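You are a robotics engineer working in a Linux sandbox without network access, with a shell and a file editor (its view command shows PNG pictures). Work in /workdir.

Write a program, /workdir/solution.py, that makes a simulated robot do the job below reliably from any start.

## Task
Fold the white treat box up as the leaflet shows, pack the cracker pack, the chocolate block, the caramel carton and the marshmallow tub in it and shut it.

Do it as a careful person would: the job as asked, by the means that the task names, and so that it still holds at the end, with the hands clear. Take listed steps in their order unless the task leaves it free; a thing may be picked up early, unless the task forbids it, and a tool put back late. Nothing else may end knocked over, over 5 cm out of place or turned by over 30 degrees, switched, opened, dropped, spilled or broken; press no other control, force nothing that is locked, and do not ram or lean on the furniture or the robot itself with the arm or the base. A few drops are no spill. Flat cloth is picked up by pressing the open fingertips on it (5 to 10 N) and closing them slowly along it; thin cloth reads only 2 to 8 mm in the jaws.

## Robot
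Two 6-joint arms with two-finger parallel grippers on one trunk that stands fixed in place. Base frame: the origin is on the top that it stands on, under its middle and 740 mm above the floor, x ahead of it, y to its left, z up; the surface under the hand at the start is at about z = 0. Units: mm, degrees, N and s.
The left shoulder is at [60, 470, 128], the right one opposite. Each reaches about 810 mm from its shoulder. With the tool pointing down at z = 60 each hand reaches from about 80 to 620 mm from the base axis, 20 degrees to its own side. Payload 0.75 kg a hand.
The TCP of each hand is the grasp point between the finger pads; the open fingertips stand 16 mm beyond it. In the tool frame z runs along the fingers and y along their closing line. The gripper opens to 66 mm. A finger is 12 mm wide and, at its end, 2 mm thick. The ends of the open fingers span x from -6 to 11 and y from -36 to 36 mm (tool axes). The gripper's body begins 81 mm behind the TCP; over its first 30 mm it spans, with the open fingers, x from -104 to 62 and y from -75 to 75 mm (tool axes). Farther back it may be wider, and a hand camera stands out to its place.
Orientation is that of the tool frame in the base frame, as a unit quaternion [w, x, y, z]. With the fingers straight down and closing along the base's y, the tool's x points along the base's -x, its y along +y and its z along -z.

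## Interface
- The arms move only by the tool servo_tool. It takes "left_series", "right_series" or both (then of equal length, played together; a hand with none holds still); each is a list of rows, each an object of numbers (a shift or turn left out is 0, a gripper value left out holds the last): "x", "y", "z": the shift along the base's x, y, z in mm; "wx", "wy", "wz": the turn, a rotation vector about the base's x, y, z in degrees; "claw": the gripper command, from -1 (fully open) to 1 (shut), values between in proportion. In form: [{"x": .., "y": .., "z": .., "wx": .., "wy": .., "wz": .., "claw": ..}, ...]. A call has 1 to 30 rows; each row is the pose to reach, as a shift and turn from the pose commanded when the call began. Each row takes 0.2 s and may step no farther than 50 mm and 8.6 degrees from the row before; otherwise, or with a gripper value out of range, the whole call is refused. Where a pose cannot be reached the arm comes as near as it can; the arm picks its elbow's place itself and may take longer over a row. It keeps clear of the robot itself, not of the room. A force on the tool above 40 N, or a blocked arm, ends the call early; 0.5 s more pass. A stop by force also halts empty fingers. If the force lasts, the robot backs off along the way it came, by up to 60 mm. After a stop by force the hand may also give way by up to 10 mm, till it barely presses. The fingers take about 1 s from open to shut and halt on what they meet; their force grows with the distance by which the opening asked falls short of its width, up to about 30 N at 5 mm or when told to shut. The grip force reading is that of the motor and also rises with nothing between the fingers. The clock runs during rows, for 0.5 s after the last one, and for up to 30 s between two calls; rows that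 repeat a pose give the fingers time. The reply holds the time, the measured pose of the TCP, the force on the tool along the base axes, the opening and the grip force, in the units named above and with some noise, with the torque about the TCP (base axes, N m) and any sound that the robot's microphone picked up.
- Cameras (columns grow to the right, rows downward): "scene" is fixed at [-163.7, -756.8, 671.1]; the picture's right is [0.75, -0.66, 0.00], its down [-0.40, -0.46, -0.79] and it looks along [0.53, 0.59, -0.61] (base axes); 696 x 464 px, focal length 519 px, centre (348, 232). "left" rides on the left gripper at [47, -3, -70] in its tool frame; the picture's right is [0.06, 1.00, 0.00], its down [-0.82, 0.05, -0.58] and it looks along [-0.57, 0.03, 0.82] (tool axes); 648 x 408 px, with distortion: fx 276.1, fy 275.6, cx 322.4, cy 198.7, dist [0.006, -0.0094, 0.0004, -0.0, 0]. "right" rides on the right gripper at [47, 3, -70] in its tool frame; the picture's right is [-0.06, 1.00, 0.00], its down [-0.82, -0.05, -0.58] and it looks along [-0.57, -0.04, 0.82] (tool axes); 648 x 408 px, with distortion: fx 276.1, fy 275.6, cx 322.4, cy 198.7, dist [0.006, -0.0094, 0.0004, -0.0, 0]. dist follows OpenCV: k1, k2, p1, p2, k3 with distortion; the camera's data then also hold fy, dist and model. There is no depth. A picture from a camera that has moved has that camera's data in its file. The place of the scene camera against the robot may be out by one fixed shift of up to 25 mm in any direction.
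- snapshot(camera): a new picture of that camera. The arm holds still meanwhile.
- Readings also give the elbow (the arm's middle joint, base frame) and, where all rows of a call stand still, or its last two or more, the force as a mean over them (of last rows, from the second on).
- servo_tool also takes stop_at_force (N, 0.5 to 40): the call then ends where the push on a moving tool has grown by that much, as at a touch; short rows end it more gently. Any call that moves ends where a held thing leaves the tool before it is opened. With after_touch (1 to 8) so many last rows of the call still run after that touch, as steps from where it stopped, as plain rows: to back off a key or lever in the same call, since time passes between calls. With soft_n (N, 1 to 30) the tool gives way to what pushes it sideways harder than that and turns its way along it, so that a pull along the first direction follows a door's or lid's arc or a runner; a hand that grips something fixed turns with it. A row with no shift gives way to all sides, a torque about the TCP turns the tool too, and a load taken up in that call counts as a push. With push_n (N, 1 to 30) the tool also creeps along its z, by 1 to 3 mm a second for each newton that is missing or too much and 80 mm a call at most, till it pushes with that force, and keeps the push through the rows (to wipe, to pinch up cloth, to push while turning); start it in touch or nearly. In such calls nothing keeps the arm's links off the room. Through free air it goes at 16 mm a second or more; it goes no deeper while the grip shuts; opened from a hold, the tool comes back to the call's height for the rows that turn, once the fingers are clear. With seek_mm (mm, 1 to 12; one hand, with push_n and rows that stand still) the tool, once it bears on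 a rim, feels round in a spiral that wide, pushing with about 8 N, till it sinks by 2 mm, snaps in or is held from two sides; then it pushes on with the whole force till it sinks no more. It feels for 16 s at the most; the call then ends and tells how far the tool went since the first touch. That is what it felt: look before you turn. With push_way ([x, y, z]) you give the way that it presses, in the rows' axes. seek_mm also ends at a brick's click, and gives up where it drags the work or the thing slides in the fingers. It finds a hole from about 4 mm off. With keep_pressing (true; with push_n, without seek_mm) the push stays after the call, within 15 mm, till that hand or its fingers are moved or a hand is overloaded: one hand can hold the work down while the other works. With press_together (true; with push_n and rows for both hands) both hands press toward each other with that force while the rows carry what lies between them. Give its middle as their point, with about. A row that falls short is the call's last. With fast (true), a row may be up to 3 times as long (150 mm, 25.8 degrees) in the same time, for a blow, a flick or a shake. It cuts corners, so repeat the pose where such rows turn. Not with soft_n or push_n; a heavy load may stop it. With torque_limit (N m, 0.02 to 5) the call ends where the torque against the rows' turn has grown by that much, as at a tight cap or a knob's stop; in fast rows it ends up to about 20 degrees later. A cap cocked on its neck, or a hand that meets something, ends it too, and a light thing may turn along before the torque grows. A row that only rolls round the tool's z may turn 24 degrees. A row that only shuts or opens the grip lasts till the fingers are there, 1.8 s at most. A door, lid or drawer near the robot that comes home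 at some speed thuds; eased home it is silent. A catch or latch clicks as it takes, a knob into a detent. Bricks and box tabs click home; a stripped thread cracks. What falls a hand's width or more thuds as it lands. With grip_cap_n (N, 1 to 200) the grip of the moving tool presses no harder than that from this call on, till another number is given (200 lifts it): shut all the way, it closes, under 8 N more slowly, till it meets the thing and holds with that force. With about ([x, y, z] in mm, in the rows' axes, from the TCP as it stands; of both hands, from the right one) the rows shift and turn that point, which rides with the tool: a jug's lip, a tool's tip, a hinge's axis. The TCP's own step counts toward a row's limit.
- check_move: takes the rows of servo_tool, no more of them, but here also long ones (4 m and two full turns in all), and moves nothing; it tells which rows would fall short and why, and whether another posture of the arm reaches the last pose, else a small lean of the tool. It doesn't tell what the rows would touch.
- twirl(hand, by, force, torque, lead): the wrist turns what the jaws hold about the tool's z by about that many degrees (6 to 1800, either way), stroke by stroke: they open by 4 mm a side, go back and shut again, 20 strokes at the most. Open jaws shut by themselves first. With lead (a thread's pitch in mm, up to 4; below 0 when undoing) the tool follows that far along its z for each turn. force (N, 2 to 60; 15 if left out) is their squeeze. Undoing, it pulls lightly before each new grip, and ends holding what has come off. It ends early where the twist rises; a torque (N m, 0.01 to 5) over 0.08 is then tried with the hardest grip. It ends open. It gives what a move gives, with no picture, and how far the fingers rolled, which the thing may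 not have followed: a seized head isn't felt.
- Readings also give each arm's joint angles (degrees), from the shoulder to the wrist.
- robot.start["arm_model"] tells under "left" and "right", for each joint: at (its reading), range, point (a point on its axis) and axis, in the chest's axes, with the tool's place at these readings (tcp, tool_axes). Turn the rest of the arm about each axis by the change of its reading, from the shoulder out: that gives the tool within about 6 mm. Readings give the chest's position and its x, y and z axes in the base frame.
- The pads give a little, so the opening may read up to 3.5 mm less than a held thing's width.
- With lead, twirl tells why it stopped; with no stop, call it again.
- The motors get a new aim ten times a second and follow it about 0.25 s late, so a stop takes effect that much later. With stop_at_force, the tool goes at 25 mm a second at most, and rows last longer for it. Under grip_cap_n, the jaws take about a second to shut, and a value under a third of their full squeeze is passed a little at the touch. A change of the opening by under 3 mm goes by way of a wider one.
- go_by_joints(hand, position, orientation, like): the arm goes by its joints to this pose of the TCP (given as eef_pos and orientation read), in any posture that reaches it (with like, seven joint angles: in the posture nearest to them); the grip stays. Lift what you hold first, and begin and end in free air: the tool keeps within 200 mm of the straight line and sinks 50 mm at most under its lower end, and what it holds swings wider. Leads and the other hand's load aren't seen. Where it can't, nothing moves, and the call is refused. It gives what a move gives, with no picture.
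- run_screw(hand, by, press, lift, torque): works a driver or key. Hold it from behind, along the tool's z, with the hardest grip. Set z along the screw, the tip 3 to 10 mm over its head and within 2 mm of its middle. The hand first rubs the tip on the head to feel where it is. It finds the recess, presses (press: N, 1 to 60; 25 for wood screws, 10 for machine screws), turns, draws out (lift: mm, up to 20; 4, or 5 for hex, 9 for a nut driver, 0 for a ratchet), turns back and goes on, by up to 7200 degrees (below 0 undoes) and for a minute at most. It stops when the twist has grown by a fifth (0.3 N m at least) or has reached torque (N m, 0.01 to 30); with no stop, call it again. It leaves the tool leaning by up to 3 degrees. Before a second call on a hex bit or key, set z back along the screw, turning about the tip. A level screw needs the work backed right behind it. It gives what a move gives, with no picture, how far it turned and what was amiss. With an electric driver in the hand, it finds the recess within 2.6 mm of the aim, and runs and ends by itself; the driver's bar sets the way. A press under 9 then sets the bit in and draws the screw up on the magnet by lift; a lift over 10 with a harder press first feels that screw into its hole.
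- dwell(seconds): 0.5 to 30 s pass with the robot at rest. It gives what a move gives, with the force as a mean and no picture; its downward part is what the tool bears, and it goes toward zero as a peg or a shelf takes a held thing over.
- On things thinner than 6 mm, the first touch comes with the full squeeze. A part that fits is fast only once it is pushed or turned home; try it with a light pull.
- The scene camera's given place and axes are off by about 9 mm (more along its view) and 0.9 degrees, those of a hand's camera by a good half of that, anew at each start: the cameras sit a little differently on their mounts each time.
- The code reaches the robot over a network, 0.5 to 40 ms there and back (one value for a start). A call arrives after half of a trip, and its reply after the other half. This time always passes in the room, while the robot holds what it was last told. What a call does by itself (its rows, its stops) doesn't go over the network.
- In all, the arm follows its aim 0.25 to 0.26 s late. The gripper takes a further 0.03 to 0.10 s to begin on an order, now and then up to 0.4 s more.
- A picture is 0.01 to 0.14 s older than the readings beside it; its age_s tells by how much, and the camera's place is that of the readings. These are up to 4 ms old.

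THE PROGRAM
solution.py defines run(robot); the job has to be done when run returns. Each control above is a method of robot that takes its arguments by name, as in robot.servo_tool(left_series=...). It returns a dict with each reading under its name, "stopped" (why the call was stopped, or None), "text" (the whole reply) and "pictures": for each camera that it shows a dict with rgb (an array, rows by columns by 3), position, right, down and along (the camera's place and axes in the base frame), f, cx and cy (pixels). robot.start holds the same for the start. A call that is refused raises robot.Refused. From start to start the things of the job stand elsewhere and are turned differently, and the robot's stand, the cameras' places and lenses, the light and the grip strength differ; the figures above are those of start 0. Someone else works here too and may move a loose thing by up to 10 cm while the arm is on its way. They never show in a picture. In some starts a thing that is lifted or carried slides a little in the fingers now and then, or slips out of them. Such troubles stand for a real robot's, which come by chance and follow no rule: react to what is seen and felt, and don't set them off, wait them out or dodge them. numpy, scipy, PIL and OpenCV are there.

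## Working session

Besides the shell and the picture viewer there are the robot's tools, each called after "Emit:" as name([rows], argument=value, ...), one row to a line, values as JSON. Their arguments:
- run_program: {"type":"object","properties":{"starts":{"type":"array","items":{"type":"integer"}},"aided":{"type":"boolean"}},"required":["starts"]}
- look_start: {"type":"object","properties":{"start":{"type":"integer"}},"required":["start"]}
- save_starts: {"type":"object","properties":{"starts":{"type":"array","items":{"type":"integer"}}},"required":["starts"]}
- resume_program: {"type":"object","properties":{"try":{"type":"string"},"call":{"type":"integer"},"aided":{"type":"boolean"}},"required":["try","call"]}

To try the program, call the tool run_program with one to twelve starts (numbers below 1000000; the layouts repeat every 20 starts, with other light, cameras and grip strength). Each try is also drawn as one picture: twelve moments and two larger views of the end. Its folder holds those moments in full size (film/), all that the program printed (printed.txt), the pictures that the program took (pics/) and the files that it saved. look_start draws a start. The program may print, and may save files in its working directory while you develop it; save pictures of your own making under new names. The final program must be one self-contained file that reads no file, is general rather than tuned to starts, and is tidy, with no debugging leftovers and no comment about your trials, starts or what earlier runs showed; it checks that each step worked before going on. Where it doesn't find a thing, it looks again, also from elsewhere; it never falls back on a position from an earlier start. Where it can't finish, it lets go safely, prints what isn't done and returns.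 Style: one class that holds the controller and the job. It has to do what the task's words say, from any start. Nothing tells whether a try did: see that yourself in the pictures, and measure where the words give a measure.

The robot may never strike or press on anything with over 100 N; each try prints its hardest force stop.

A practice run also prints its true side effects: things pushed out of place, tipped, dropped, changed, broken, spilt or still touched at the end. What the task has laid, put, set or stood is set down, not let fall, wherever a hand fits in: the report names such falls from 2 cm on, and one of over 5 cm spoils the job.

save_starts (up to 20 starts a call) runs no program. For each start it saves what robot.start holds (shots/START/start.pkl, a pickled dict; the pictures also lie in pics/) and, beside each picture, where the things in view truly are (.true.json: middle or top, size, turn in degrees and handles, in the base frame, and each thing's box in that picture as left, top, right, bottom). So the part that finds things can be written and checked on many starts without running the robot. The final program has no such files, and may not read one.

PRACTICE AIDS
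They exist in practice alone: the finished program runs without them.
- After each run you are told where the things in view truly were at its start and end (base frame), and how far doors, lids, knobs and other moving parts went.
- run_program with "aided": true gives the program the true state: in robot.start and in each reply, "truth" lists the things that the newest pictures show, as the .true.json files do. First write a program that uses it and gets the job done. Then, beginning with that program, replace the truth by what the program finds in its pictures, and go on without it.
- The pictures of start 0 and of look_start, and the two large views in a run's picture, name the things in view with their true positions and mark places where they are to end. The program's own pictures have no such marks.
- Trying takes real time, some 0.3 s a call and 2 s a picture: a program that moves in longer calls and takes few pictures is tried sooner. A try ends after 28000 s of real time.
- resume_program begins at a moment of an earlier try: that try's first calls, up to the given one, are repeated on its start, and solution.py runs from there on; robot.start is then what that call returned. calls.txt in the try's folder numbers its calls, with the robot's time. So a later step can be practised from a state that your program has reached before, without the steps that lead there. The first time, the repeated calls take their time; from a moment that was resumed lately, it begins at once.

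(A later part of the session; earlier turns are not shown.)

```bash
cd /workdir/src; python3 show.py 055_start203 300 523 r LS | awk '{split($0,a,"LS="); if (a[2]+0>125) print}'; python3 show.py 055_start203 560 636 r RS | awk '{split($0,a,"RS="); if (a[2]+0>125) print}'; python3 show.py 055_start203 708 749 l FW WT IW; python3 show.py 055_start203 830 839 l LS RS LFE RFE FW WT IW;  python3 show.py 055_start203 872 879 l LS RS LFE RFE FW WT IW
```

```text
304 R[67.5 -0.3 10.6] off[3 -1 0] t-25.5 F[5 11 14] w32.1 g4 box[220 -82 -1] LS=127  
305 R[66.8 -1. 10.5] off[8 -2 1] t-35.8 F[7 9 28] w22.8 g6 LS=138  
319 R[61.9 -0.9 10.4] off[2 -1 0] t-22.4 F[5 9 16] w36.0 g2 box[212 -84 -1] LS=134  
320 R[63.3 -0.9 11. ] off[9 -2 1] t-33.2 F[5 4 32] w25.8 g7 LS=140  
351 R[61.2 0.1 9.4] off[0 0 0] t-15.5 F[4 9 16] w45.9 g4 LS=126  
352 R[60.7 0. 11. ] off[4 -1 0] t-23.6 F[5 11 17] w36.3 g4 LS=135  
353 R[62.7 -0.4 11.3] off[10 -2 1] t-32.4 F[7 7 29] w27.0 g6 box[222 -77 1] LS=139  
366 R[60.2 0.9 9.6] off[-1 0 0] t-14.9 F[5 12 12] w47.4 g4 LS=128  
367 R[60.3 0.3 11. ] off[4 -1 0] t-23.4 F[6 12 15] w37.2 g4 box[215 -79 1] LS=135  
368 R[61.9 -0.3 11. ] off[10 -2 1] t-31.9 F[7 5 30] w27.3 g9 box[213 -81 1] LS=140  
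399 R[58.9 0. 9.5] off[-1 0 0] t-15.0 F[3 7 19] w47.4 g4 LS=131  
400 R[60.8 -1. 11. ] off[5 -2 0] t-23.1 F[7 10 19] w36.9 g2 LS=135  
401 R[60.1 -1. 11.7] off[10 -2 1] t-31.7 F[6 7 28] w27.9 g8 box[219 -79 2] LS=141  
414 R[60.2 -0.7 9.7] off[0 -1 0] t-14.7 F[3 8 17] w48.0 g4 LS=127  
415 R[60.3 -1. 11. ] off[5 -2 0] t-23.2 F[6 10 17] w36.6 g2 box[211 -83 3] LS=136  
416 R[61.9 -1. 11.2] off[10 -3 1] t-31.5 F[6 7 28] w27.6 g6 box[209 -84 3] LS=140  
465 R[60.1 0.4 9.4] off[0 0 0] t-14.5 F[4 10 14] w47.7 g3 LS=128  
466 R[61.3 0.1 10.8] off[4 -1 0] t-22.6 F[6 11 14] w36.9 g1 box[219 -80 3] LS=134  
467 R[62.5 -0.1 11. ] off[9 -3 1] t-30.8 F[5 3 27] w27.9 g6 box[217 -82 3] LS=140  
480 R[59.5 -1.6 9.2] off[-1 -2 0] t-14.6 F[4 10 15] w47.7 g3 LS=129  
482 R[61.9 -2.2 11.1] off[10 -4 1] t-31.1 F[6 7 28] w27.6 g6 LS=140  
513 R[58.9 -0.7 10. ] off[-1 -1 1] t-15.1 F[3 9 16] w47.7 g4 LS=130  
514 R[58.3 -0.5 11.4] off[3 -2 1] t-23.3 F[5 11 17] w38.1 g5 box[217 -80 3] LS=136  
515 R[61. -0.5 11.2] off[9 -3 1] t-31.4 F[6 4 28] w27.9 g6 box[214 -82 3] LS=142  
583 R[-78.3 -0.5 8.1] off[-5 0 0] t44.2 F[-9 -12 21] w10.2 g8 RS=136  
597 R[-60.9 0.4 10.4] off[-1 0 0] t23.6 F[-5 -8 23] w34.5 g6 RS=135  
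598 R[-61.6 0.5 10.9] off[-7 0 1] t34.0 F[-10 -12 32] w25.5 g8 RS=141  
612 R[-56.8 -0.5 11.1] off[-2 -1 1] t23.8 F[-7 -11 25] w38.1 g7 RS=137  
613 R[-54.9 -0.3 11.9] off[-5 0 2] t32.0 F[-9 -12 33] w30.3 g9 RS=144  
627 R[-55.8 0.8 11.1] off[-2 1 0] t23.2 F[-7 -10 23] w39.0 g4 RS=139  
628 R[-54.7 1.1 11.4] off[-7 1 1] t31.3 F[-9 -12 30] w30.3 g10 RS=145  
708 L[1. 159.6 74.3] off[1 0 -1] t-0.2 F[4 -9 2] w65.4 g0 box[249 -73 -1] FW=-0 WT=0 IW=0  
710 L[-1.1 169.7 8.4] off[-1 0 -2] t-4.1 F[-3 2 -2] w65.4 g0 FW=-0 WT=0 IW=0  
711 L[1.2 168.9 2.1] off[1 10 0] t-3.1 F[-3 8 27] w66.0 g2 FW=-0 WT=0 IW=0  
712 L[1.2 166.6 2.2] off[3 5 1] t-1.7 F[-5 11 27] w61.5 g12 box[249 -76 -2] FW=-0 WT=1 IW=0  
713 L[0.8 164.8 12.5] off[2 0 0] t17.3 F[-4 10 19] w60.0 g11 FW=-0 WT=13 IW=13  
714 L[0.7 162.7 19.4] off[2 2 0] t34.4 F[-5 13 20] w54.6 g8 FW=-0 WT=28 IW=16  
715 L[1.1 172.3 3.4] off[3 1 0] t-0.0 F[3 -5 8] w63.6 g0 box[249 -78 -2] FW=-0 WT=8 IW=-0  
716 L[-0.1 166.9 65.1] off[2 3 -3] t0.5 F[-1 3 -4] w63.9 g0 FW=-0 WT=8 IW=-0  
717 L[-60.9 217.6 140.1] off[2 -1 0] t-0.2 F[1 0 0] w63.9 g0 FW=-0 WT=8 IW=-0  
719 L[-60.1 108.7 139.9] off[1 0 0] t0.1 F[-2 2 -1] w63.9 g0 FW=-0 WT=8 IW=-0  
721 L[-0.5 164.8 77. ] off[1 1 2] t-0.0 F[4 -7 0] w63.9 g0 FW=-0 WT=8 IW=-0  
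723 L[0.5 172. 11.9] off[1 1 0] t-1.5 F[0 2 -2] w63.9 g0 FW=-0 WT=8 IW=-0  
724 L[0.7 165.7 2.5] off[1 0 0] t-1.7 F[-4 5 15] w64.2 g1 FW=-0 WT=7 IW=-0  
725 L[0.6 165.4 2.4] off[1 0 0] t-1.6 F[-2 8 17] w63.3 g8 FW=-0 WT=7 IW=-0  
726 L[0.5 163.7 11.8] off[1 1 0] t15.7 F[-4 15 20] w61.8 g10 FW=-0 WT=20 IW=10  
727 L[0.3 160.3 17.9] off[0 1 1] t28.4 F[-6 14 21] w59.4 g9 FW=-0 WT=30 IW=16  
728 L[1. 166.4 3.4] off[1 0 0] t-0.1 F[1 0 7] w65.4 g0 FW=-0 WT=10 IW=1  
729 L[0. 162.6 65.8] off[0 1 -2] t0.3 F[-3 5 -4] w65.7 g0 FW=-0 WT=10 IW=1  
730 L[-60.3 214.5 141.4] off[0 -2 1] t-0.2 F[0 -3 1] w65.7 g0 FW=-0 WT=10 IW=1  
732 L[-59.8 106.8 141.5] off[0 1 1] t-0.1 F[-1 2 -2] w65.7 g0 FW=-0 WT=10 IW=1  
734 L[0.6 160. 76. ] off[1 -1 1] t-0.2 F[3 -6 1] w65.7 g0 FW=-0 WT=10 IW=1  
736 L[55.3 170.1 173.8] off[1 0 -1] t-0.3 F[-3 3 -4] w65.7 g0 FW=-0 WT=10 IW=1  
738 L[-55.5 168.1 175.5] off[-1 -2 0] t-0.0 F[0 1 -2] w65.7 g0 FW=-0 WT=10 IW=1  
740 L[0.9 108. 109.4] off[1 -2 -1] t-0.1 F[5 -9 2] w65.7 g0 FW=-0 WT=10 IW=1  
742 L[0.5 198.7 121.7] off[1 -1 2] t-38.2 F[1 -2 0] w65.7 g0 FW=-0 WT=10 IW=1  
743 L[0.5 198.7 121.6] off[1 -1 2] t-38.2 F[1 -1 1] w65.7 g0 FW=-0 WT=10 IW=1  
744 L[0.5 198.7 121.6] off[1 -1 2] t-38.2 F[1 -2 0] w65.7 g0 FW=-0 WT=10 IW=1  
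745 L[0.5 198.8 121.4] off[0 -1 1] t-38.2 F[0 -2 1] w65.7 g0 FW=0 WT=10 IW=1  
746 L[1. 180.7 36.8] off[1 -1 3] t-38.3 F[1 0 -1] w65.7 g0 FW=0 WT=10 IW=1  
747 L[0.5 180.5 22.4] off[0 0 0] t-37.6 F[3 -3 0] w65.7 g0 FW=0 WT=10 IW=1 STOP 
748 L[0.3 180.7 22.3] off[0 0 0] t-37.6 F[3 -4 1] w65.7 g0 FW=0 WT=10 IW=1  
749 L[-2.3 182.1 96.4] off[-3 2 -4] t-37.2 F[0 -1 -2] w65.7 g0 FW=0 WT=10 IW=1  
830 L[-0.3 200.5 119.6] off[0 1 0] t-38.0 F[2 -1 1] w65.7 g0 box[249 -77 -3] LS=79 RS=80 LFE=92 RFE=93 FW=0 WT=10 IW=2  
831 L[1.9 182.9 34.6] off[3 1 0] t-38.0 F[2 -1 3] w65.7 g0 LS=79 RS=80 LFE=92 RFE=93 FW=0 WT=10 IW=2  
832 L[-2.1 74.4 103.7] off[-2 2 -2] t-37.7 F[-5 11 -1] w65.7 g0 LS=79 RS=80 LFE=92 RFE=93 FW=77 WT=22 IW=9  
833 L[-5.2 162.5 106. ] off[-5 1 -6] t-29.6 F[1 0 -3] w65.7 g0 LS=79 RS=80 LFE=92 RFE=93 FW=35 WT=12 IW=4  
834 L[-3.6 149.8 48.4] off[-3 2 -2] t-32.7 F[-3 6 0] w7.5 g0 LS=79 RS=80 LFE=92 RFE=93 FW=50 WT=13 IW=4  
835 L[-3.1 102.5 64.9] off[-3 1 -2] t-33.0 F[-4 11 2] w15.3 g0 LS=79 RS=80 LFE=92 RFE=93 FW=89 WT=14 IW=4  
836 L[-3.3 91.8 52.7] off[-3 -3 -6] t-28.7 F[-2 5 8] w31.2 g3 LS=77 RS=79 LFE=122 RFE=127 FW=95 WT=48 IW=12  
837 L[-3.6 92. 49.9] off[-3 1 0] t-22.3 F[-7 18 22] w36.3 g0 LS=78 RS=78 LFE=124 RFE=132 FW=96 WT=60 IW=11  
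838 L[-3. 92.3 51.8] off[0 0 0] t-16.0 F[4 -5 5] w36.0 g0 LS=78 RS=78 LFE=125 RFE=128 FW=96 WT=62 IW=9 STOP 
839 L[-2.1 92.7 51.8] off[1 0 0] t-16.3 F[2 -2 4] w46.5 g0 LS=74 RS=77 LFE=129 RFE=138 FW=98 WT=58 IW=8  
872 L[-1.4 200.1 118.6] off[-1 0 -1] t-38.2 F[1 -2 0] w66.0 g0 box[249 -79 -3] LS=79 RS=80 LFE=92 RFE=94 FW=55 WT=35 IW=4  
873 L[-2.2 199.4 118.5] off[-1 0 -2] t-38.2 F[-1 0 0] w66.0 g0 LS=79 RS=80 LFE=92 RFE=94 FW=54 WT=35 IW=4  
874 L[-1.8 149.6 48.2] off[-1 3 -2] t-33.0 F[-5 7 -2] w6.6 g0 LS=79 RS=80 LFE=92 RFE=94 FW=54 WT=35 IW=4  
875 L[-1.6 100.6 65.2] off[-1 0 -2] t-33.1 F[-5 10 2] w15.6 g0 LS=79 RS=80 LFE=92 RFE=94 FW=82 WT=38 IW=4  
876 L[-3.8 91.6 52.3] off[-3 -2 -6] t-28.7 F[-1 7 13] w30.9 g2 LS=81 RS=82 LFE=103 RFE=100 FW=92 WT=54 IW=16  
877 L[-3.7 93.1 47.9] off[-3 3 -2] t-21.6 F[-9 22 22] w35.4 g0 LS=84 RS=83 LFE=103 RFE=99 FW=92 WT=55 IW=36  
878 L[-2.5 91.9 49.4] off[0 0 0] t-17.8 F[3 -4 2] w38.1 g0 LS=84 RS=84 LFE=102 RFE=101 FW=91 WT=59 IW=29 STOP 
879 L[-2.1 92. 49.6] off[0 0 0] t-18.0 F[2 -2 1] w48.9 g0 LS=84 RS=84 LFE=101 RFE=101 FW=91 WT=58 IW=25  
```

```bash
cd /workdir; grep -l "click" runs/*/out.txt; for t in 028 029 030 031 032; do echo == $t; grep -h "WT=\|IW=\|FW=" runs/$t*/out.txt | sed 's/| box[^]]*] [-0-9]* t[0-9]*//' | cut -c1-170 | head -24; done
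```

```text
== 028
128 1 w52.0 g10 N22 | 15 w48.7 g11 N20 | 34 w47.6 g9 N20 rest 12 box [236, -87, 2] 179 t0 IW=12 
137 12 w56.9 g10 N19 | 28 w51.1 g8 N20 | 48 w46.5 g2 N19 rest 21 box [237, -95, 2] 179 t0 IW=21 
141 front box [238, -93, 4] 178 t1 LS=78 RS=82 LFE=87 RFE=88 FW=81 WT=7 IW=34 
142 curl box [238, -93, 1] 178 t0 LFE=92 RFE=95 FW=91 WT=14 IW=88 
143 rest box [238, -93, 1] 178 t0 LFE=78 RFE=80 FW=48 WT=3 IW=44 
147 up box [238, -93, 1] 178 t0 LFE=88 RFE=89 FW=86 WT=5 IW=57 
148 L [-0.1 80.9 52.5] off [-0.2 1.1 -1.8] F[ 2 -2 10] w49.8 g0  LFE=92 FW=90 WT=10 IW=88 
149 L [-0.5 80. 36.8] off [-0.5 1.4 1.5] F[ 2 -8 12] w41.3 g2  LS=82 RFE=91 WT=15 IW=106 
150 L [-0.4 81.7 33.2] off [-0.4 -3. 12.4] F[ 1 -4 5] w31.1 g12  LFE=90 IW=114 
151 L [-0.4 85.8 33.3] off [-0.4 -7.5 19.2] F[ 4 -16 10] w22.8 g22  LS=85 WT=23 IW=118 
152 L [ 0.1 88.6 32.2] off [ 0.1 -4.7 18.1] F[ 2 -4 13] w16.2 g17  WT=32 IW=124 
155 rest box [238, -93, 1] 178 t0 LFE=83 RFE=84 FW=50 WT=13 IW=70 
== 029
145 up box [238, -93, 1] 178 t0 LS=79 LFE=88 RFE=88 FW=82 WT=5 IW=56 LBE=-11 RBE=-22 
146 L [ 0.3 84.5 54. ] off [ 0.3 2.2 -1.6] F[-1 2 8] w55.8 g1  FW=87 WT=10 IW=88 
147 L [-0.3 81.5 34.1] off [-0.3 3.1 -2.6] F[ 3 -7 10] w39.4 g1  LS=83 LFE=90 FW=90 WT=14 IW=112 
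148 L [-0.4 81.6 28. ] off [-0.4 -1.3 4.6] F[-2 4 13] w32.0 g8  WT=20 IW=116 
149 L [-0.3 85.4 26.6] off [-0.3 -2.2 10.7] F[ 3 -7 10] w23.7 g11  LS=86 WT=30 IW=118 
150 L [-0.2 89.4 22.4] off [-0.2 -3.1 10.4] F[ 4 -12 8] w15.1 g16  WT=41 IW=124 
151 L [-0.4 92.5 19.7] off [-0.4 -0. 7.8] F[-2 8 11] w8.5 g18  RFE=90 WT=57 IW=122 
153 L [-0.4 92.5 19.2] off [-0.4 -0. 7.3] F[ 2 -3 24] w8.3 g17  LS=88 WT=60 IW=120 
155 L [-2.9 94.6 8.3] off [-3.1 2.3 -3.6] F[ 0 -2 -5] w30.0 g1  RS=88 WT=50 
== 030
142 L [-0.4 65.7 90. ] off [-0.4 -2.4 5.8] F[0 0 8] w65.9 g0  RS=82 LFE=88 RFE=89 FW=85 WT=6 IW=32 LBE=-11 RBE=-22 
143 L [-0.5 52.3 80.5] off [-0.5 -3.6 3.4] F[-3 10 7] w65.6 g0  LFE=93 RFE=94 FW=91 WT=13 IW=43 
144 L [-0.6 46.3 68.7] off [-0.7 0.4 2.4] F[-3 10 14] w65.6 g0  RFE=98 WT=22 IW=61 
145 L [-0.5 44.5 60.8] off [-0.5 3.9 10.5] F[-7 20 25] w66.0 g0  LS=79 IW=70 
146 L [-0.6 44.9 54. ] off [-0.6 2.1 22. ] F[-8 20 28] w66.0 g0  IW=80 
148 rest box [238, -93, 1] 178 t0 LFE=80 RFE=80 FW=50 WT=9 IW=40 
150 up box [238, -93, 1] 178 t0 LFE=93 RFE=94 FW=91 WT=18 IW=65 
151 L [ 1.7 85.2 49. ] off [1.7 4.6 5.9] F[-1 6 17] w33.6 g0  IW=89 
152 L [ 2.3 80.8 38.8] off [ 2.3 -1. 10.4] F[ 1 -4 19] w33.0 g1  LS=82 WT=21 IW=101 
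153 L [ 2.5 81.9 33.2] off [ 2.5 -3.6 16.2] F[ 3 -7 27] w30.1 g22  LFE=90 RFE=90 WT=23 IW=109 
154 L [ 2.3 86.1 28.9] off [ 2.3 -6.7 20.8] F[ 1 -3 18] w21.7 g22  LS=85 WT=32 IW=116 
155 L [ 2. 91.9 22.9] off [ 2. -0.9 14.7] F[-2 9 18] w9.4 g21  WT=53 IW=123 
157 L [-0.8 92.5 12.3] off [-0.9 -0.3 4.1] F[-2 4 -2] w31.0 g2  RS=88 WT=45 IW=118 
== 031
125 1 w53.7 g14 N22 | 12 w49.4 g13 N20 | 38 w47.8 g13 N22 rest 14 box [237, -89, 2] 179 t0 IW=14 
130 L [-5.6 77.2 68.4] off [ -6.2 0.4 -13.1] F[-4 14 -1] w66.0 g0  LS=88 RS=89 FW=68 BW=5 
131 L [-4.8 86.1 41. ] off [ -4.2 8.7 -25.7] F[-3 13 0] w66.0 g0  LS=85 FW=58 BW=1 
132 L [ -4.6 112.3 20.9] off [ -0.5 13.9 -29. ] F[-4 13 0] w66.0 g0  FW=45 
133 L [ -2.5 127.2 9.5] off [ 3.2 16.4 -26.7] F[-5 15 0] w66.0 g0  FW=40 
135 rest box [241, -159, 2] 178 t0 FW=36 IW=16 
138 L [ -2.6 158.9 17.1] off [ 0.8 5.2 -9.8] F[ 8 -22 3] w34.7 g2  FW=17 WT=8 IW=26 
139 L [ -2.5 161.2 9.3] off [ 0.5 3. -6.7] F[ 7 -23 3] w27.1 g4  FW=6 WT=11 IW=37 
140 L [ -2.9 156.1 7.8] off [-1.6 -1.4 -0.4] F[-3 8 0] w12.9 g4  FW=4 IW=58 stopped in row 6 (left hand): the held thing left the tool; the commanded pose is now th
141 L [ -2. 151.8 3.5] off [-0.8 -0.5 -4.3] F[ 5 -16 10] w4.2 g3  FW=-0 WT=8 IW=75 
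143 L [ -2.9 165. 5.1] off [ 0.1 1.2 -2.7] F[-5 12 -1] w30.1 g0  WT=1 IW=45 
== 032
128 R [ 1.9 -38.3 7.5] off [ 2.8 -0.4 1.5] F[ 0 -3 28] w65.1 g0  LS=83 RS=85 LFE=91 RFE=91 IW=14 LBE=-11 RBE=-22 
130 L [ 0.2 74.7 107.8] off [0.6 1.7 2.4] F[-4 11 1] w66.0 g0  FW=73 WT=9 IW=28 
131 rest box [238, -86, 1] 179 t0 FW=33 WT=1 IW=16 
133 up box [238, -86, 1] 179 t0 FW=88 WT=4 IW=18 
134 L [-0.5 91.5 55.8] off [-0.7 -3. -2.7] F[-1 6 10] w31.3 g2  LFE=101 RFE=106 FW=92 WT=27 IW=36 
135 L [-0.8 91.8 42.9] off [-1. 0.9 -7. ] F[0 3 9] w37.9 g3  LS=86 LFE=96 RFE=95 WT=67 
136 L [-2.6 97.4 24.5] off [ -2.8 7.4 -16.2] F[-2 4 4] w37.9 g2  LS=90 RS=90 LFE=90 RFE=90 FW=89 WT=94 IW=64 
139 L [-3.4 87.8 15.1] off [-3.6 -4.8 6.9] F[ 4 -13 11] w18.3 g22  WT=84 IW=80 
140 L [-3.4 88.2 15.1] off [-3.6 -4.4 6.9] F[ 1 -4 14] w17.6 g21  WT=82 IW=84 
142 L [-3.7 90.3 11.5] off [-3.9 -2.3 3.3] F[ 2 -9 2] w29.9 g1  WT=85 IW=77 
```

```bash
cd /workdir/src; grep -n -B1 "self.trim" *.py | grep -v "^x"; python3 - <<'EOF'
from ed import *
between('b_arm.py','    def trim(','        tip, tool = self.pose(hand)','''    def approach(self, hand, *waypoints):
        """Moves through free air; the next moves make up for what the hand misses its goal by."""
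        self.move(hand, *waypoints, step=20, settle=3)
''')
sub('d_treats.py','''        self.move(hand, (tip + 38 * UP, tool, OPEN), step=20)
        self.trim(hand)
''','''        self.approach(hand, (tip + 38 * UP, tool, OPEN))
''')
sub('d_treats.py','''        self.trim(hand)
''','''        self.approach(hand, (tip + (height - 12) * UP, tool))
''')
sub('f_fold.py','''        self.move(hand, self.at(x, y, z + 12), settle=3)
        self.trim(hand)
''','''        self.approach(hand, self.at(x, y, z + 12))
''')
sub('f_fold.py','''            self.move(hand, *(at(-4, OPEN, inset - 10, z=z) for z in (65, 25, 10)), step=20, settle=3)
            self.trim(hand)
''','''            self.approach(hand, *(at(-4, OPEN, inset - 10, z=z) for z in (65, 25, 10)))
''')
sub('f_fold.py','''            self.move(hand, *(at(tilt, OPEN, inset - 6, z=z) for z in (60, 10)), step=20, settle=3)
            self.trim(hand)
''','''            self.approach(hand, *(at(tilt, OPEN, inset - 6, z=z) for z in (60, 10)))
''')
sub('f_fold.py','''        self.travel(LEFT, *at(vec(0, 208, 14))[:2], over=70)
        self.trim(LEFT)
        self.move(LEFT, at(vec(0, 208, 4.5)), at(vec(0, 192, 4.5)),
''','''        self.travel(LEFT, *at(vec(0, 225, 30))[:2], over=70)
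        self.approach(LEFT, at(vec(0, 220, 10)), at(vec(0, 208, 10)))
        self.move(LEFT, at(vec(0, 203, 6)), at(vec(0, 190, 6)),
''')
sub('f_fold.py','''        self.move(LEFT, self.astride(155, 55, gap=20, span=OPEN, tilt=-5), step=25)
        self.trim(LEFT)
''','''        self.approach(LEFT, self.astride(155, 55, gap=20, span=OPEN, tilt=-5))
''')
sub('f_fold.py','''            self.stand_by(hand)
            self.trim(hand)
''','''            self.stand_by(hand)
            self.approach(hand, (self.goal[hand][0] - 15 * UP,))
''')
sub('f_fold.py','path[-1][1] + 2)','path[-1][1] + 5)')
sub('f_fold.py','path.append((angle, tilt, span))','path.append((angle, tilt, min(span, OPEN + 2)))')
sub('f_fold.py','''        if angle < 8 and not self.slide(BODY_PLACE, 25):
            self.stroke(LEFT, DOWN, (0, 147), (0, 1), 50.3, angle, 45)
        return angle >= 8''','''        if angle < 13 and not self.slide(BODY_PLACE, 25):
            self.stroke(LEFT, DOWN, (0, 144.4), (0, 1), 52.9, angle, 58)
        return angle >= 13''')
EOF
./mk.sh state.py x2.py; grep -n "trim" [a-h]_*.py dbg.py
```

```text
d_treats.py-146-        self.move(hand, (tip + 38 * UP, tool, OPEN), step=20)
d_treats.py:147:        self.trim(hand)
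--
d_treats.py-159-        self.travel(hand, tip + height * UP, tool, 0, over=0)
d_treats.py:160:        self.trim(hand)
--
f_fold.py-8-        self.move(hand, self.at(x, y, z + 12), settle=3)
f_fold.py:9:        self.trim(hand)
--
f_fold.py-50-            self.move(hand, *(at(-4, OPEN, inset - 10, z=z) for z in (65, 25, 10)), step=20, settle=3)
f_fold.py:51:            self.trim(hand)
--
f_fold.py-58-            self.move(hand, *(at(tilt, OPEN, inset - 6, z=z) for z in (60, 10)), step=20, settle=3)
f_fold.py:59:            self.trim(hand)
--
f_fold.py-167-        self.travel(LEFT, *at(vec(0, 208, 14))[:2], over=70)
f_fold.py:168:        self.trim(LEFT)
--
f_fold.py-272-        self.move(LEFT, self.astride(155, 55, gap=20, span=OPEN, tilt=-5), step=25)
f_fold.py:273:        self.trim(LEFT)
--
f_fold.py-296-            self.stand_by(hand)
f_fold.py:297:            self.trim(hand)
```

Emit:
resume_program(try="054_start203", call=230, aided=true)

```text
start 203: the program ran to its end; ended at 1285 s after 491 calls; force stops 9, the hardest at 48 N; side effects: none; picture: runs/056_start203/film.png
truly, at the start (base frame, mm): white treat box middle [247.0, -321.0, 2.0], turned 168.0 degrees; cracker pack middle [125.0, -3.0, 15.0], turned 34.0 degrees; white treat box inside top [246.0, -323.0, 3.0], turned 168.0 degrees; chocolate block middle [401.0, 74.0, 10.0], turned -84.0 degrees; caramel carton middle [72.0, 103.0, 15.0], turned 107.0 degrees; marshmallow tub middle [228.0, 22.0, 18.0], turned -22.0 degrees; small coconut middle [410.0, 431.0, 21.0], turned -90.0 degrees; small coconut middle [410.0, 379.0, 21.0], turned -90.0 degrees; large trunk ring middle [325.0, 480.0, 8.0], turned -90.0 degrees; coconut holder middle [410.0, 405.0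, 7.0], turned -90.0 degrees; white treat box left side middle [360.0, -345.0, 2.0], turned to 0.0 degrees (shut 90.0, open 0.0); box leaflet middle [530.0, -341.0, 133.0], turned -93.0 degrees; large trunk ring middle [325.0, 395.0, 8.0], turned -90.0 degrees; palm leaflet middle [547.0, 620.0, 133.0], turned -90.0 degrees; top shoot middle [410.0, 327.0, 29.0], turned -90.0 degrees; white treat box left front ear middle [384.0, -225.0, 2.0], turned to -0.0 degrees (shut 90.0, open 0.0)
truly, at the end (base frame, mm): white treat box middle [219.0, 88.0, 2.0], turned -179.0 degrees; cracker pack middle [508.0, 172.0, 15.0], turned 124.0 degrees; white treat box inside top [219.0, 87.0, 3.0], turned -179.0 degrees; chocolate block middle [590.0, 341.0, 10.0], turned -54.0 degrees; caramel carton middle [518.0, 282.0, 15.0], turned 107.0 degrees; marshmallow tub middle [50.0, 265.0, 18.0], turned -23.0 degrees; white treat box wall top middle [218.0, 182.0, 49.0], turned to 94.8 degrees (shut 90.0, open 0.0); white treat box left back ear middle [320.0, -30.0, 25.0], turned to -16.7 degrees (shut 90.0, open 0.0); white treat box inner wall middle [218.0, 178.0, 25.0], turned to 84.3 degrees (shut 90.0, open 0.0); white treat box front wall middle [218.0, 185.0, 26.0], turned to 89.4 degrees (shut 90.0, open 0.0); white treat box back wall middle [220.0, -32.0, 2.0], turned to -0.0 degrees (shut 90.0, open 0.0); white treat box right side middle [128.0, 87.0, 26.0], turned to 89.8 degrees (shut 90.0, open 0.0); white treat box left front ear middle [281.0, 182.0, 26.0], turned to 89.6 degrees (shut 90.0, open 0.0); white treat box left side middle [311.0, 89.0, 26.0], turned to 89.8 degrees (shut 90.0, open 0.0); white treat box lid middle [221.0, -148.0, 2.0], turned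 to 0.0 degrees (shut 90.0, open 0.0); white treat box right back ear middle [124.0, -32.0, 25.0], turned to -9.7 degrees (shut 90.0, open 0.0)
truly, parts that move: white treat box left side turns from 90 (shut) to 0 (open) degrees: 0 at the start, 0 to 152.5 on the way, 89.8 at the end; white treat box left front ear turns from 90 (shut) to 0 (open) degrees: -0 at the start, -40.8 to 172 on the way, 89.6 at the end; white treat box inner wall turns from 90 (shut) to 0 (open) degrees: 0.2 at the start, 0.1 to 109.1 on the way, 84.3 at the end; white treat box wall top turns from 90 (shut) to 0 (open) degrees: -0.2 at the start, -0.2 to 97.7 on the way, 94.8 at the end; white treat box front wall turns from 90 (shut) to 0 (open) degrees: 0 at the start, -0.2 to 93.4 on the way, 89.4 at the end; white treat box lid turns from 90 (shut) to 0 (open) degrees: -0 at the start, -0.4 to 0.9 on the way, 0 at the end; white treat box right front ear turns from 90 (shut) to 0 (open) degrees: 0 at the start, -27 to 168.3 on the way, 89.6 at the end; white treat box lid flap turns from 90 (shut) to 0 (open) degrees: 0 at the start, 0 to 0 on the way, 0 at the end
```

```bash
cd /workdir/src; cut -c1-700 ../runs/056_start203/out.txt
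```

```text
291 ! row 2 (right hand): left the tool  LS=72
230 # raising far side  | slide | |LS=13 |LS=29 |LS=43 |LS=70 |LS=81 LFE=-10 LBE=-10 |LS=85 LFE=-17 LBE=-17
357 ! row 14 (right hand):  at 40 N (the read  
432 ! row 4 (right hand): left the tool  RS=135 RFE=-3 RBE=-3
344 # raising near side  | !357 force | |RS=20 |RS=40 |RS=68 |RS=79 |RS=82 RFE=-10 RBE=-10
441 # turning far front  | slide | |LS=81 LFE=92
484 # turning near front  | slide |LS=85 LFE=78 |RS=79 RFE=92
526 # creasing inner wall  | |WT=6 IW=9
566 ! row 3 (left hand):  at 40 N n  LS=83 RS=83 LFE=115 RFE=112 FW=92 WT=60 IW=24
546 # locking front wall  | !566 force |LFE=92 RFE=92 FW=52 WT=31 IW=11 |LS=89 RS=89 LFE=90 RFE=90 FW=90 WT=77 IW=102
617 !  click, click WT=88 IW=91
633 ! row 6 (left hand):  at 40 N n  WT=94 IW=85
647 ! row 5 (left hand):  at 40 N n  
661 ! row 6 (left hand):  at 40 N n  
675 ! row 5 (left hand):  at 48 N n  
689 ! row 5 (left hand):  at 40 N n  
703 ! row 6 (left hand):  at 40 N n  
717 ! row 6 (left hand):  at 40 N n  
604 # turning far back  | slide | !633 force | !647 force | !661 force | !675 force | !689 force | !703 force | !717 force
721 FAILED
```

```bash
cd /workdir/src; python3 show.py 056_start203 355 358 r RS; python3 show.py 056_start203 558 567 l LS RS LFE RFE FW WT IW;  python3 show.py 056_start203 582 598 l LS RS LFE RFE FW WT IW; python3 show.py 056_start203 613 634 l; python3 show.py 056_start203 300 440 r LS RS | awk '{split($0,a,"LS=");split($0,b,"RS="); if (a[2]+0>125 || b[2]+0>125) print}'; grep -n "BODY\|def fingers" -A3 ../dev/geo.py | cut -c1-400
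```

```text
355 R[-0.2 -159.8 5.1] off[0 0 1] t-0.0 F[0 -1 9] w65.4 g0 box[210 -85 -1] RS=0  
356 R[-0.2 -159.8 5. ] off[0 0 0] t0.0 F[2 -1 7] w65.4 g0 RS=0  
357 R[0.5 -159.2 5. ] off[0 0 0] t0.5 F[6 4 3] w65.4 g0 box[249 -77 1] RS=0 STOP 
358 R[0.5 -159.2 5. ] off[0 0 0] t0.4 F[5 5 1] w65.4 g0 RS=0  
558 L[-1.9 182. 27.9] off[-1 1 -2] t-37.7 F[-2 1 -2] w64.8 g0 box[263 -82 0] LS=85 RS=78 LFE=78 RFE=92 FW=0 WT=6 IW=9  
559 L[1.6 72.7 107. ] off[2 0 2] t-38.2 F[-5 11 -1] w65.1 g1 LS=82 RS=78 LFE=87 RFE=92 FW=77 WT=15 IW=19  
560 L[-1.1 160.1 111.2] off[0 -1 0] t-30.3 F[1 -2 -2] w64.8 g0 LS=82 RS=78 LFE=87 RFE=92 FW=35 WT=8 IW=12  
561 L[1. 149.1 52.8] off[2 2 3] t-33.3 F[-4 5 -2] w6.0 g0 LS=82 RS=78 LFE=87 RFE=92 FW=48 WT=9 IW=12  
562 L[1. 99.5 69.5] off[2 -2 3] t-33.4 F[-6 10 2] w14.7 g0 LS=82 RS=78 LFE=89 RFE=92 FW=89 WT=10 IW=12  
563 L[0.3 90.5 55. ] off[1 -4 -3] t-29.4 F[-2 6 8] w31.5 g2 LS=81 RS=78 LFE=116 RFE=107 FW=93 WT=37 IW=26  
564 L[0.2 92.1 50. ] off[1 1 0] t-22.1 F[-2 7 16] w39.6 g1 LS=80 RS=81 LFE=115 RFE=110 FW=93 WT=52 IW=26  
565 L[0.9 91.1 51.2] off[1 1 11] t-13.8 F[-10 20 28] w36.3 g0 LS=82 RS=82 LFE=115 RFE=112 FW=93 WT=57 IW=26  
566 L[1. 91.8 51.6] off[0 0 0] t-11.4 F[5 -7 5] w37.5 g0 LS=83 RS=83 LFE=115 RFE=112 FW=92 WT=60 IW=24 STOP 
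567 L[1.9 92.1 51.8] off[1 0 0] t-11.6 F[4 -7 4] w48.3 g0 LS=83 RS=83 LFE=114 RFE=114 FW=92 WT=60 IW=22  
582 L[-2.2 150.7 47.8] off[-1 3 -2] t-32.9 F[-4 4 -2] w7.8 g0 box[263 -83 0] LS=83 RS=83 LFE=92 RFE=92 FW=52 WT=31 IW=11  
583 L[-1.5 100.8 66. ] off[-1 0 -1] t-33.3 F[-5 10 2] w15.9 g0 LS=83 RS=83 LFE=92 RFE=92 FW=80 WT=35 IW=11  
584 L[-2. 92.1 50. ] off[-1 -2 -8] t-28.9 F[-3 6 8] w31.2 g2 LS=83 RS=83 LFE=94 RFE=95 FW=86 WT=60 IW=24  
585 L[-6.3 91.7 33.7] off[-6 1 -16] t-21.0 F[-2 4 4] w37.5 g2 LS=90 RS=91 LFE=90 RFE=90 FW=88 WT=97 IW=25  
586 L[-5.6 97.4 18.9] off[-5 8 -22] t-11.0 F[-4 6 5] w37.5 g2 LS=90 RS=91 LFE=90 RFE=90 FW=89 WT=98 IW=61  
587 L[-4.5 91.7 16.5] off[-4 5 -12] t-2.6 F[-6 8 3] w30.6 g2 LS=90 RS=91 LFE=90 RFE=90 FW=89 WT=97 IW=62  
588 L[-4.7 87.6 14.9] off[-4 0 0] t-0.2 F[-2 1 23] w22.2 g12 LS=90 RS=90 LFE=90 RFE=90 FW=89 WT=96 IW=63  
589 L[-4.5 89.6 15. ] off[-4 -3 7] t-1.1 F[3 -6 16] w18.0 g22 LS=89 RS=89 LFE=90 RFE=90 FW=89 WT=83 IW=83  
590 L[-3.9 88.4 14.5] off[-3 1 -2] t0.3 F[1 -2 2] w20.7 g6 LS=89 RS=89 LFE=90 RFE=90 FW=89 WT=88 IW=75  
591 L[-3.5 90.8 14.8] off[-3 0 -3] t-0.0 F[1 -5 0] w14.4 g27 LS=88 RS=88 LFE=91 RFE=91 FW=90 WT=72 IW=99  
592 L[-3.1 93.8 14.9] off[-2 1 -3] t0.1 F[3 -8 -5] w8.1 g29 LS=88 RS=88 LFE=90 RFE=90 FW=90 WT=71 IW=109  
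593 L[-3.1 93.9 14.9] off[-2 1 1] t-0.0 F[0 -2 17] w8.1 g29 LS=88 RS=88 LFE=90 RFE=90 FW=90 WT=71 IW=109  
594 L[-2.8 94.4 8.9] off[-2 2 -5] t0.2 F[1 -1 -2] w19.2 g0 LS=88 RS=88 LFE=90 RFE=90 FW=90 WT=76 IW=103  
595 L[-2.1 95.1 93.1] off[-1 3 -7] t0.2 F[2 -3 -2] w19.2 g0 LS=88 RS=88 LFE=90 RFE=90 FW=90 WT=76 IW=103  
596 L[-2.8 94.2 93.6] off[-1 2 -6] t0.2 F[1 -4 -2] w19.2 g0 LS=89 RS=88 LFE=90 RFE=90 FW=90 WT=77 IW=102  
597 L[-2.6 94.8 94. ] off[-1 2 -6] t0.2 F[1 -3 -1] w19.2 g0 LS=89 RS=89 LFE=90 RFE=90 FW=90 WT=77 IW=102  
598 L[-2.5 94.7 94.5] off[-1 2 -6] t0.2 F[2 -4 -1] w19.2 g0 LS=89 RS=89 LFE=90 RFE=90 FW=90 WT=77 IW=102  
613 L[-16.6 413.8 218.8] off[-1 1 -1] t0.0 F[-2 1 0] w66.0 g0 box[264 -83 0]  
614 L[-15.3 413.9 218.8] off[-1 1 -1] t0.0 F[-2 0 0] w66.0 g0  
615 L[0.6 44.6 33.4] off[0 0 2] t0.1 F[2 -4 2] w66.0 g0  
616 L[0.3 45.9 16.4] off[0 1 -2] t-0.1 F[2 -2 -1] w66.0 g0  
617 L[0.5 41.5 15.1] off[0 -4 9] t-0.4 F[-2 2 16] w66.0 g0  click, click
618 L[2.3 43. 15.5] off[3 -6 10] t-0.4 F[6 -11 15] w66.0 g0 box[231 52 1]  
619 L[2.4 43. 15.3] off[3 -6 9] t-0.4 F[0 -2 19] w66.0 g0 box[227 71 1]  
620 L[2.3 42.7 15.3] off[3 -6 9] t-0.4 F[-2 2 14] w66.0 g0  
621 L[-1.5 48.3 96.9] off[-1 2 -3] t-0.4 F[-3 2 -3] w66.0 g0 box[226 73 1]  
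622 L[-0.5 47.6 97.4] off[-1 1 -3] t-0.4 F[-2 2 -4] w66.0 g0  
623 L[-0.3 47.1 98. ] off[-1 1 -2] t-0.4 F[-1 0 -2] w66.0 g0  
624 L[26.8 256.4 218.6] off[0 0 -1] t0.0 F[-4 3 -3] w66.0 g0  
625 L[27.9 256.1 218.8] off[0 0 -1] t0.0 F[-3 3 -4] w66.0 g0  
627 L[26.9 256.2 219. ] off[0 0 -1] t0.0 F[-3 2 -4] w66.0 g0  
629 L[27. 256.1 219.1] off[0 0 -1] t0.0 F[-3 2 -4] w66.0 g0  
631 L[-10. 38.2 33.2] off[0 -2 3] t8.5 F[1 -2 5] w66.0 g0  
632 L[-9.7 36. 19.3] off[0 -4 2] t8.1 F[1 -3 1] w65.7 g0  
633 L[-8. 32.7 17.5] off[0 0 0] t8.7 F[-1 2 2] w65.7 g0 STOP 
634 L[-8. 32.6 17.6] off[0 0 0] t8.8 F[0 3 0] w66.0 g0  
306 R[71. 0.8 10.8] off[1 1 1] t-43.7 F[4 5 20] w17.4 g6 LS=138 RS=0  
320 R[57.3 1.8 14.3] off[-1 2 0] t-39.8 F[0 4 25] w30.9 g2 LS=137 RS=0  
321 R[56.2 1.4 11.9] off[2 1 2] t-35.9 F[1 -2 21] w24.9 g7 LS=147 RS=0  
334 R[52.2 -0.3 17.9] off[-3 0 -1] t-39.4 F[-2 -1 24] w42.9 g0 LS=130 RS=0  
335 R[48.5 -0.2 16.2] off[-1 0 0] t-43.6 F[0 -1 28] w34.5 g0 LS=141 RS=0  
336 R[49.3 -0. 15.1] off[3 -1 3] t-41.8 F[2 1 21] w18.9 g10 LS=152 RS=0  
403 R[-74.5 -0.4 9.7] off[-4 -1 0] t43.8 F[-1 1 20] w13.8 g6 LS=84 RS=135  
417 R[-57.9 -0.2 13.8] off[0 -1 0] t39.2 F[-4 -6 20] w30.3 g3 LS=84 RS=136  
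418 R[-58.2 0.3 12.5] off[-3 -1 3] t35.5 F[5 7 24] w23.7 g8 LS=84 RS=144  
431 R[-52.6 0.4 17.6] off[4 0 -1] t39.9 F[-3 -5 17] w42.3 g0 LS=84 RS=129  
432 R[-52. 0.3 17.3] off[0 0 0] t44.2 F[4 5 3] w35.7 g0 LS=84 RS=135 STOP 
433 R[-51.6 0.7 13. ] off[-4 1 1] t40.4 F[4 6 28] w26.1 g7 LS=84 RS=147  
5:BODY=np.vstack([boxpts(-32,32,-75,75,-115,-90),boxpts(32,62,-22,22,-125,-80),boxpts(-110,-32,-25,25,-160,-100),boxpts(-32,32,-35,35,-235,-115)])
6:def fingers(w):
7-    return np.array([[sx*(6+21*b/62),sy*(w/2+t*(2+20*b/62)),-b] for b in (0,10,20,30,45,62) for sx in (-1,0,1) for sy in (-1,1) for t in (0,1)])
```

```bash
cd /workdir/src; python3 - <<'EOF'
from ed import *
sub('f_fold.py','''    def hold(self, hand, x, y, tool, force):
        """Holds the card down with the open fingertips."""
        z = CARD + 6 * abs(tool[2, 0])
''','''    def hold(self, hand, x, y, tool, force, z=CARD):
        """Holds the card down with the open fingertips."""
        z += 6 * abs(tool[2, 0])
''')
sub('f_fold.py','{RIGHT: -160, LEFT: 45}','{RIGHT: -165, LEFT: 15}')
sub('f_fold.py','{LEFT: -30, RIGHT: 15}','{LEFT: -18, RIGHT: 15}')
sub('f_fold.py','self.hold(hand, 0, y, tool, 9)','self.hold(hand, 0, y, tool, 7)')
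sub('f_fold.py','3 * way / max(norm(way), 10) - 9 * UP','2.5 * way / max(norm(way), 10) - 7 * UP')
sub('f_fold.py','self.move_both(ways, step=5, turn=2, settle=2)','self.move_both(ways, step=4, turn=2, settle=2)')
sub('f_fold.py','-10 * sx, -40 * sy,','-15 * sx, -8 - 32 * sy,')
sub('f_fold.py','82, 152, 27)','83, 156, 27)')
sub('f_fold.py','if self.angles[name] > enough:','if self.angles[name] > enough - max(0, self.attempt - 9) / 2:')
between('f_fold.py','        self.move(LEFT, at(45, -25, 70)','    def lock_front','''        self.move(LEFT, at(45, -25, 70), at(45, -40, 35), at(48, -5, 22))
        for bends in np.r_[16:59:6], np.r_[16:145:6, 148:169:4]:
            self.move(LEFT, *(at(angle, 10, 22, 4) for angle in range(56, 93, 6)), settle=0)
            for leg in np.array_split(bends, len(bends) // 3):
                self.move(LEFT, *(at(91, b, np.interp(b, (20, 110, 160), (21, 24, 42)),
                                     np.interp(b, (110, 140), (17, 0)),
                                     np.interp(b, (30, 70, 120, 140), (6, 0, 0, 6))) for b in leg),
                          settle=0, slippery=True)
                if self.pose(LEFT)[0][2] > max(40, self.goal[LEFT][0][2] + 4):
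                    raise InterruptedError("the inner wall does not pass over the ears")
            if bends[-1] < 90:
                self.move(LEFT, at(91, 10, 22), at(70, 10, 22))
        for y, z, opening, lift in (88, 16, 20, 0), (91, 18, 0, 0), (93, 18, 0, 6), (93, 18, 0, 0):
            self.move(LEFT, self.at(0, y, z, DOWN, opening, lift * UP), jaw=4, settle=4, slippery=True)

''')
sub('f_fold.py','''    # ------------------------------------------------------------------ the lid
''','''    def press_tabs(self):
        """Presses on the front wall's top till its tabs have clicked into their slots."""
        self.locate(LEFT, 0, 110, ACROSS[LEFT], height=110)
        self.hold(LEFT, 0, 88, ACROSS[LEFT], 16 + 4 * self.attempt, WALL + CARD)
        self.let_go()
        return "click" in self.heard or self.attempt > 1

    # ------------------------------------------------------------------ the lid
''')
sub('f_fold.py','''        yield "locking the front wall", 8, self.lock_front
''','''        yield "rolling the front wall over the ears", 10, self.lock_front
        yield "pressing the tabs home", 5, self.press_tabs
''')
EOF
./mk.sh x2.py; (python3 dry.py 1 & python3 dry.py 11; wait); ./mk.sh state.py x2.py
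```

```text
11 raising far side:z=5; raising near side:z=12; turning far back ear in:gap=6; turning near back ear in:gap=5; turning near back ear in:pole=15; creasing far wing:z=10; creasing near wing:z=15;
dry done
1 raising far side:z=5; raising near side:z=12; turning far front ear in:leaf=6; turning far back ear in:gap=6; turning near back ear in:gap=5; turning near back ear in:pole=15; creasing far wing:z=10; creasing near wing:z=15;
dry done
```

```bash
cd /workdir/src; python3 - <<'EOF'
from ed import *
sub('f_fold.py','(10, 20, 20, 5)','(10, 20, 20, 10)')
sub('f_fold.py','rot(x=20 * sy) @ rot(z=25','rot(x=22 * sy) @ rot(z=25')
EOF
./mk.sh x2.py; (python3 dry.py 1 & python3 dry.py 11; wait); ./mk.sh state.py x2.py
```

```text
1 raising far side:z=5; raising near side:z=12; turning far front ear in:leaf=6; turning far back ear in:gap=9; turning near back ear in:gap=8; turning near back ear in:pole=15; creasing far wing:z=10; creasing near wing:z=15;
dry done
11 raising far side:z=5; raising near side:z=12; turning far back ear in:gap=9; turning near back ear in:gap=8; turning near back ear in:pole=15; creasing far wing:z=10; creasing near wing:z=15;
dry done
```

Emit:
resume_program(try="054_start203", call=230, aided=true)

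```text
start 203: the program ran to its end; ended at 1446 s after 551 calls; force stops 0; side effects: none; picture: runs/057_start203/film.png
truly, at the start (base frame, mm): white treat box middle [247.0, -321.0, 2.0], turned 168.0 degrees; cracker pack middle [125.0, -3.0, 15.0], turned 34.0 degrees; white treat box inside top [246.0, -323.0, 3.0], turned 168.0 degrees; chocolate block middle [401.0, 74.0, 10.0], turned -84.0 degrees; caramel carton middle [72.0, 103.0, 15.0], turned 107.0 degrees; marshmallow tub middle [228.0, 22.0, 18.0], turned -22.0 degrees; small coconut middle [410.0, 431.0, 21.0], turned -90.0 degrees; small coconut middle [410.0, 379.0, 21.0], turned -90.0 degrees; large trunk ring middle [325.0, 480.0, 8.0], turned -90.0 degrees; coconut holder middle [410.0, 405.0, 7.0], turned -90.0 degrees; white treat box left side middle [360.0, -345.0, 2.0], turned to 0.0 degrees (shut 90.0, open 0.0); box leaflet middle [530.0, -341.0, 133.0], turned -93.0 degrees; large trunk ring middle [325.0, 395.0, 8.0], turned -90.0 degrees; palm leaflet middle [547.0, 620.0, 133.0], turned -90.0 degrees; top shoot middle [410.0, 327.0, 29.0], turned -90.0 degrees; white treat box left front ear middle [384.0, -225.0, 2.0], turned to -0.0 degrees (shut 90.0, open 0.0)
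truly, at the end (base frame, mm): white treat box middle [249.0, -75.0, 2.0], turned 178.0 degrees; cracker pack middle [508.0, 172.0, 15.0], turned 124.0 degrees; white treat box inside top [249.0, -77.0, 3.0], turned 178.0 degrees; chocolate block middle [590.0, 341.0, 10.0], turned -54.0 degrees; caramel carton middle [518.0, 282.0, 15.0], turned 107.0 degrees; marshmallow tub middle [50.0, 265.0, 18.0], turned -23.0 degrees; white treat box inner wall middle [253.0, 40.0, 55.0], turned to 42.2 degrees (shut 90.0, open 0.0); white treat box wall top middle [254.0, 58.0, 36.0], turned to 55.4 degrees (shut 90.0, open 0.0); white treat box front wall middle [253.0, 40.0, 17.0], turned to 39.8 degrees (shut 90.0, open 0.0); white treat box right front ear middle [188.0, 20.0, 28.0], turned to 90.8 degrees (shut 90.0, open 0.0); white treat box left front ear middle [317.0, 15.0, 28.0], turned to 91.6 degrees (shut 90.0, open 0.0); white treat box back wall middle [244.0, -196.0, 2.0], turned to 0.0 degrees (shut 90.0, open 0.0); white treat box right side middle [156.0, -72.0, 26.0], turned to 86.0 degrees (shut 90.0, open 0.0); white treat box left side middle [343.0, -78.0, 26.0], turned to 84.3 degrees (shut 90.0, open 0.0); white treat box right back ear middle [146.0, -191.0, 25.0], turned to -11.2 degrees (shut 90.0, open 0.0); white treat box left back ear middle [345.0, -198.0, 25.0], turned to -13.9 degrees (shut 90.0, open 0.0)
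truly, parts that move: white treat box left side turns from 90 (shut) to 0 (open) degrees: 0 at the start, 0 to 151.1 on the way, 84.3 at the end; white treat box left front ear turns from 90 (shut) to 0 (open) degrees: -0 at the start, -35.2 to 168.4 on the way, 91.6 at the end; white treat box inner wall turns from 90 (shut) to 0 (open) degrees: 0.2 at the start, 0.1 to 76.5 on the way, 42.2 at the end; white treat box wall top turns from 90 (shut) to 0 (open) degrees: -0.2 at the start, -0.2 to 97.6 on the way, 55.4 at the end; white treat box front wall turns from 90 (shut) to 0 (open) degrees: 0 at the start, -0.2 to 92.3 on the way, 39.8 at the end; white treat box lid turns from 90 (shut) to 0 (open) degrees: -0 at the start, -0.2 to 0.1 on the way, -0 at the end; white treat box right front ear turns from 90 (shut) to 0 (open) degrees: 0 at the start, -30.4 to 169.5 on the way, 90.8 at the end; white treat box lid flap turns from 90 (shut) to 0 (open) degrees: 0 at the start, 0 to 0.5 on the way, 0.3 at the end
```

```bash
cd /workdir/src; cut -c1-700 ../runs/057_start203/out.txt
```

```text
304 ! row 5 (right hand): left the tool  LS=132
319 ! row 5 (right hand): left the tool  LS=138 LFE=-11 LBE=-11
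230 # raising far side  | slide | |LS=13 |LS=33 |LS=68 |LS=80 LFE=-3 LBE=-4 |LS=84 LFE=-14 LBE=-14
388 ! row 5 (right hand): left the tool  RS=121
417 ! row 5 (right hand): left the tool  RS=139 RFE=-12 RBE=-12
328 # raising near side  | slide | |RS=20 |RS=30 |RS=68 |RS=79 RFE=-4 RBE=-4 |RS=83 RFE=-9 RBE=-9 |RS=86 RFE=-11 RBE=-11
441 # turning far front  | slide | |LS=82 LFE=92
484 # turning near front  | |RS=82 RFE=93
508 # creasing inner wall  | |WT=6 IW=8
528 # rolling front wall  | |LS=84 RS=86 LFE=88 RFE=89 FW=51 WT=56 IW=42 !585 the inner wall does not pass over the ears |FW=42 !609 the inner wall does not pass over the ears | !633 the inner wall does not pass over the ears |LFE=91 !657 the inner wall does not pass over the ears | !681 the inner wall does not pass over the ears | !705 the inner wall does not pass over the ears |RFE=93 !729 the inner wall does not pass over the ears | !753 the inner wall does not pass over the ears |RFE=90 !777 the inner wall does not pass over the ears
781 FAILED
```

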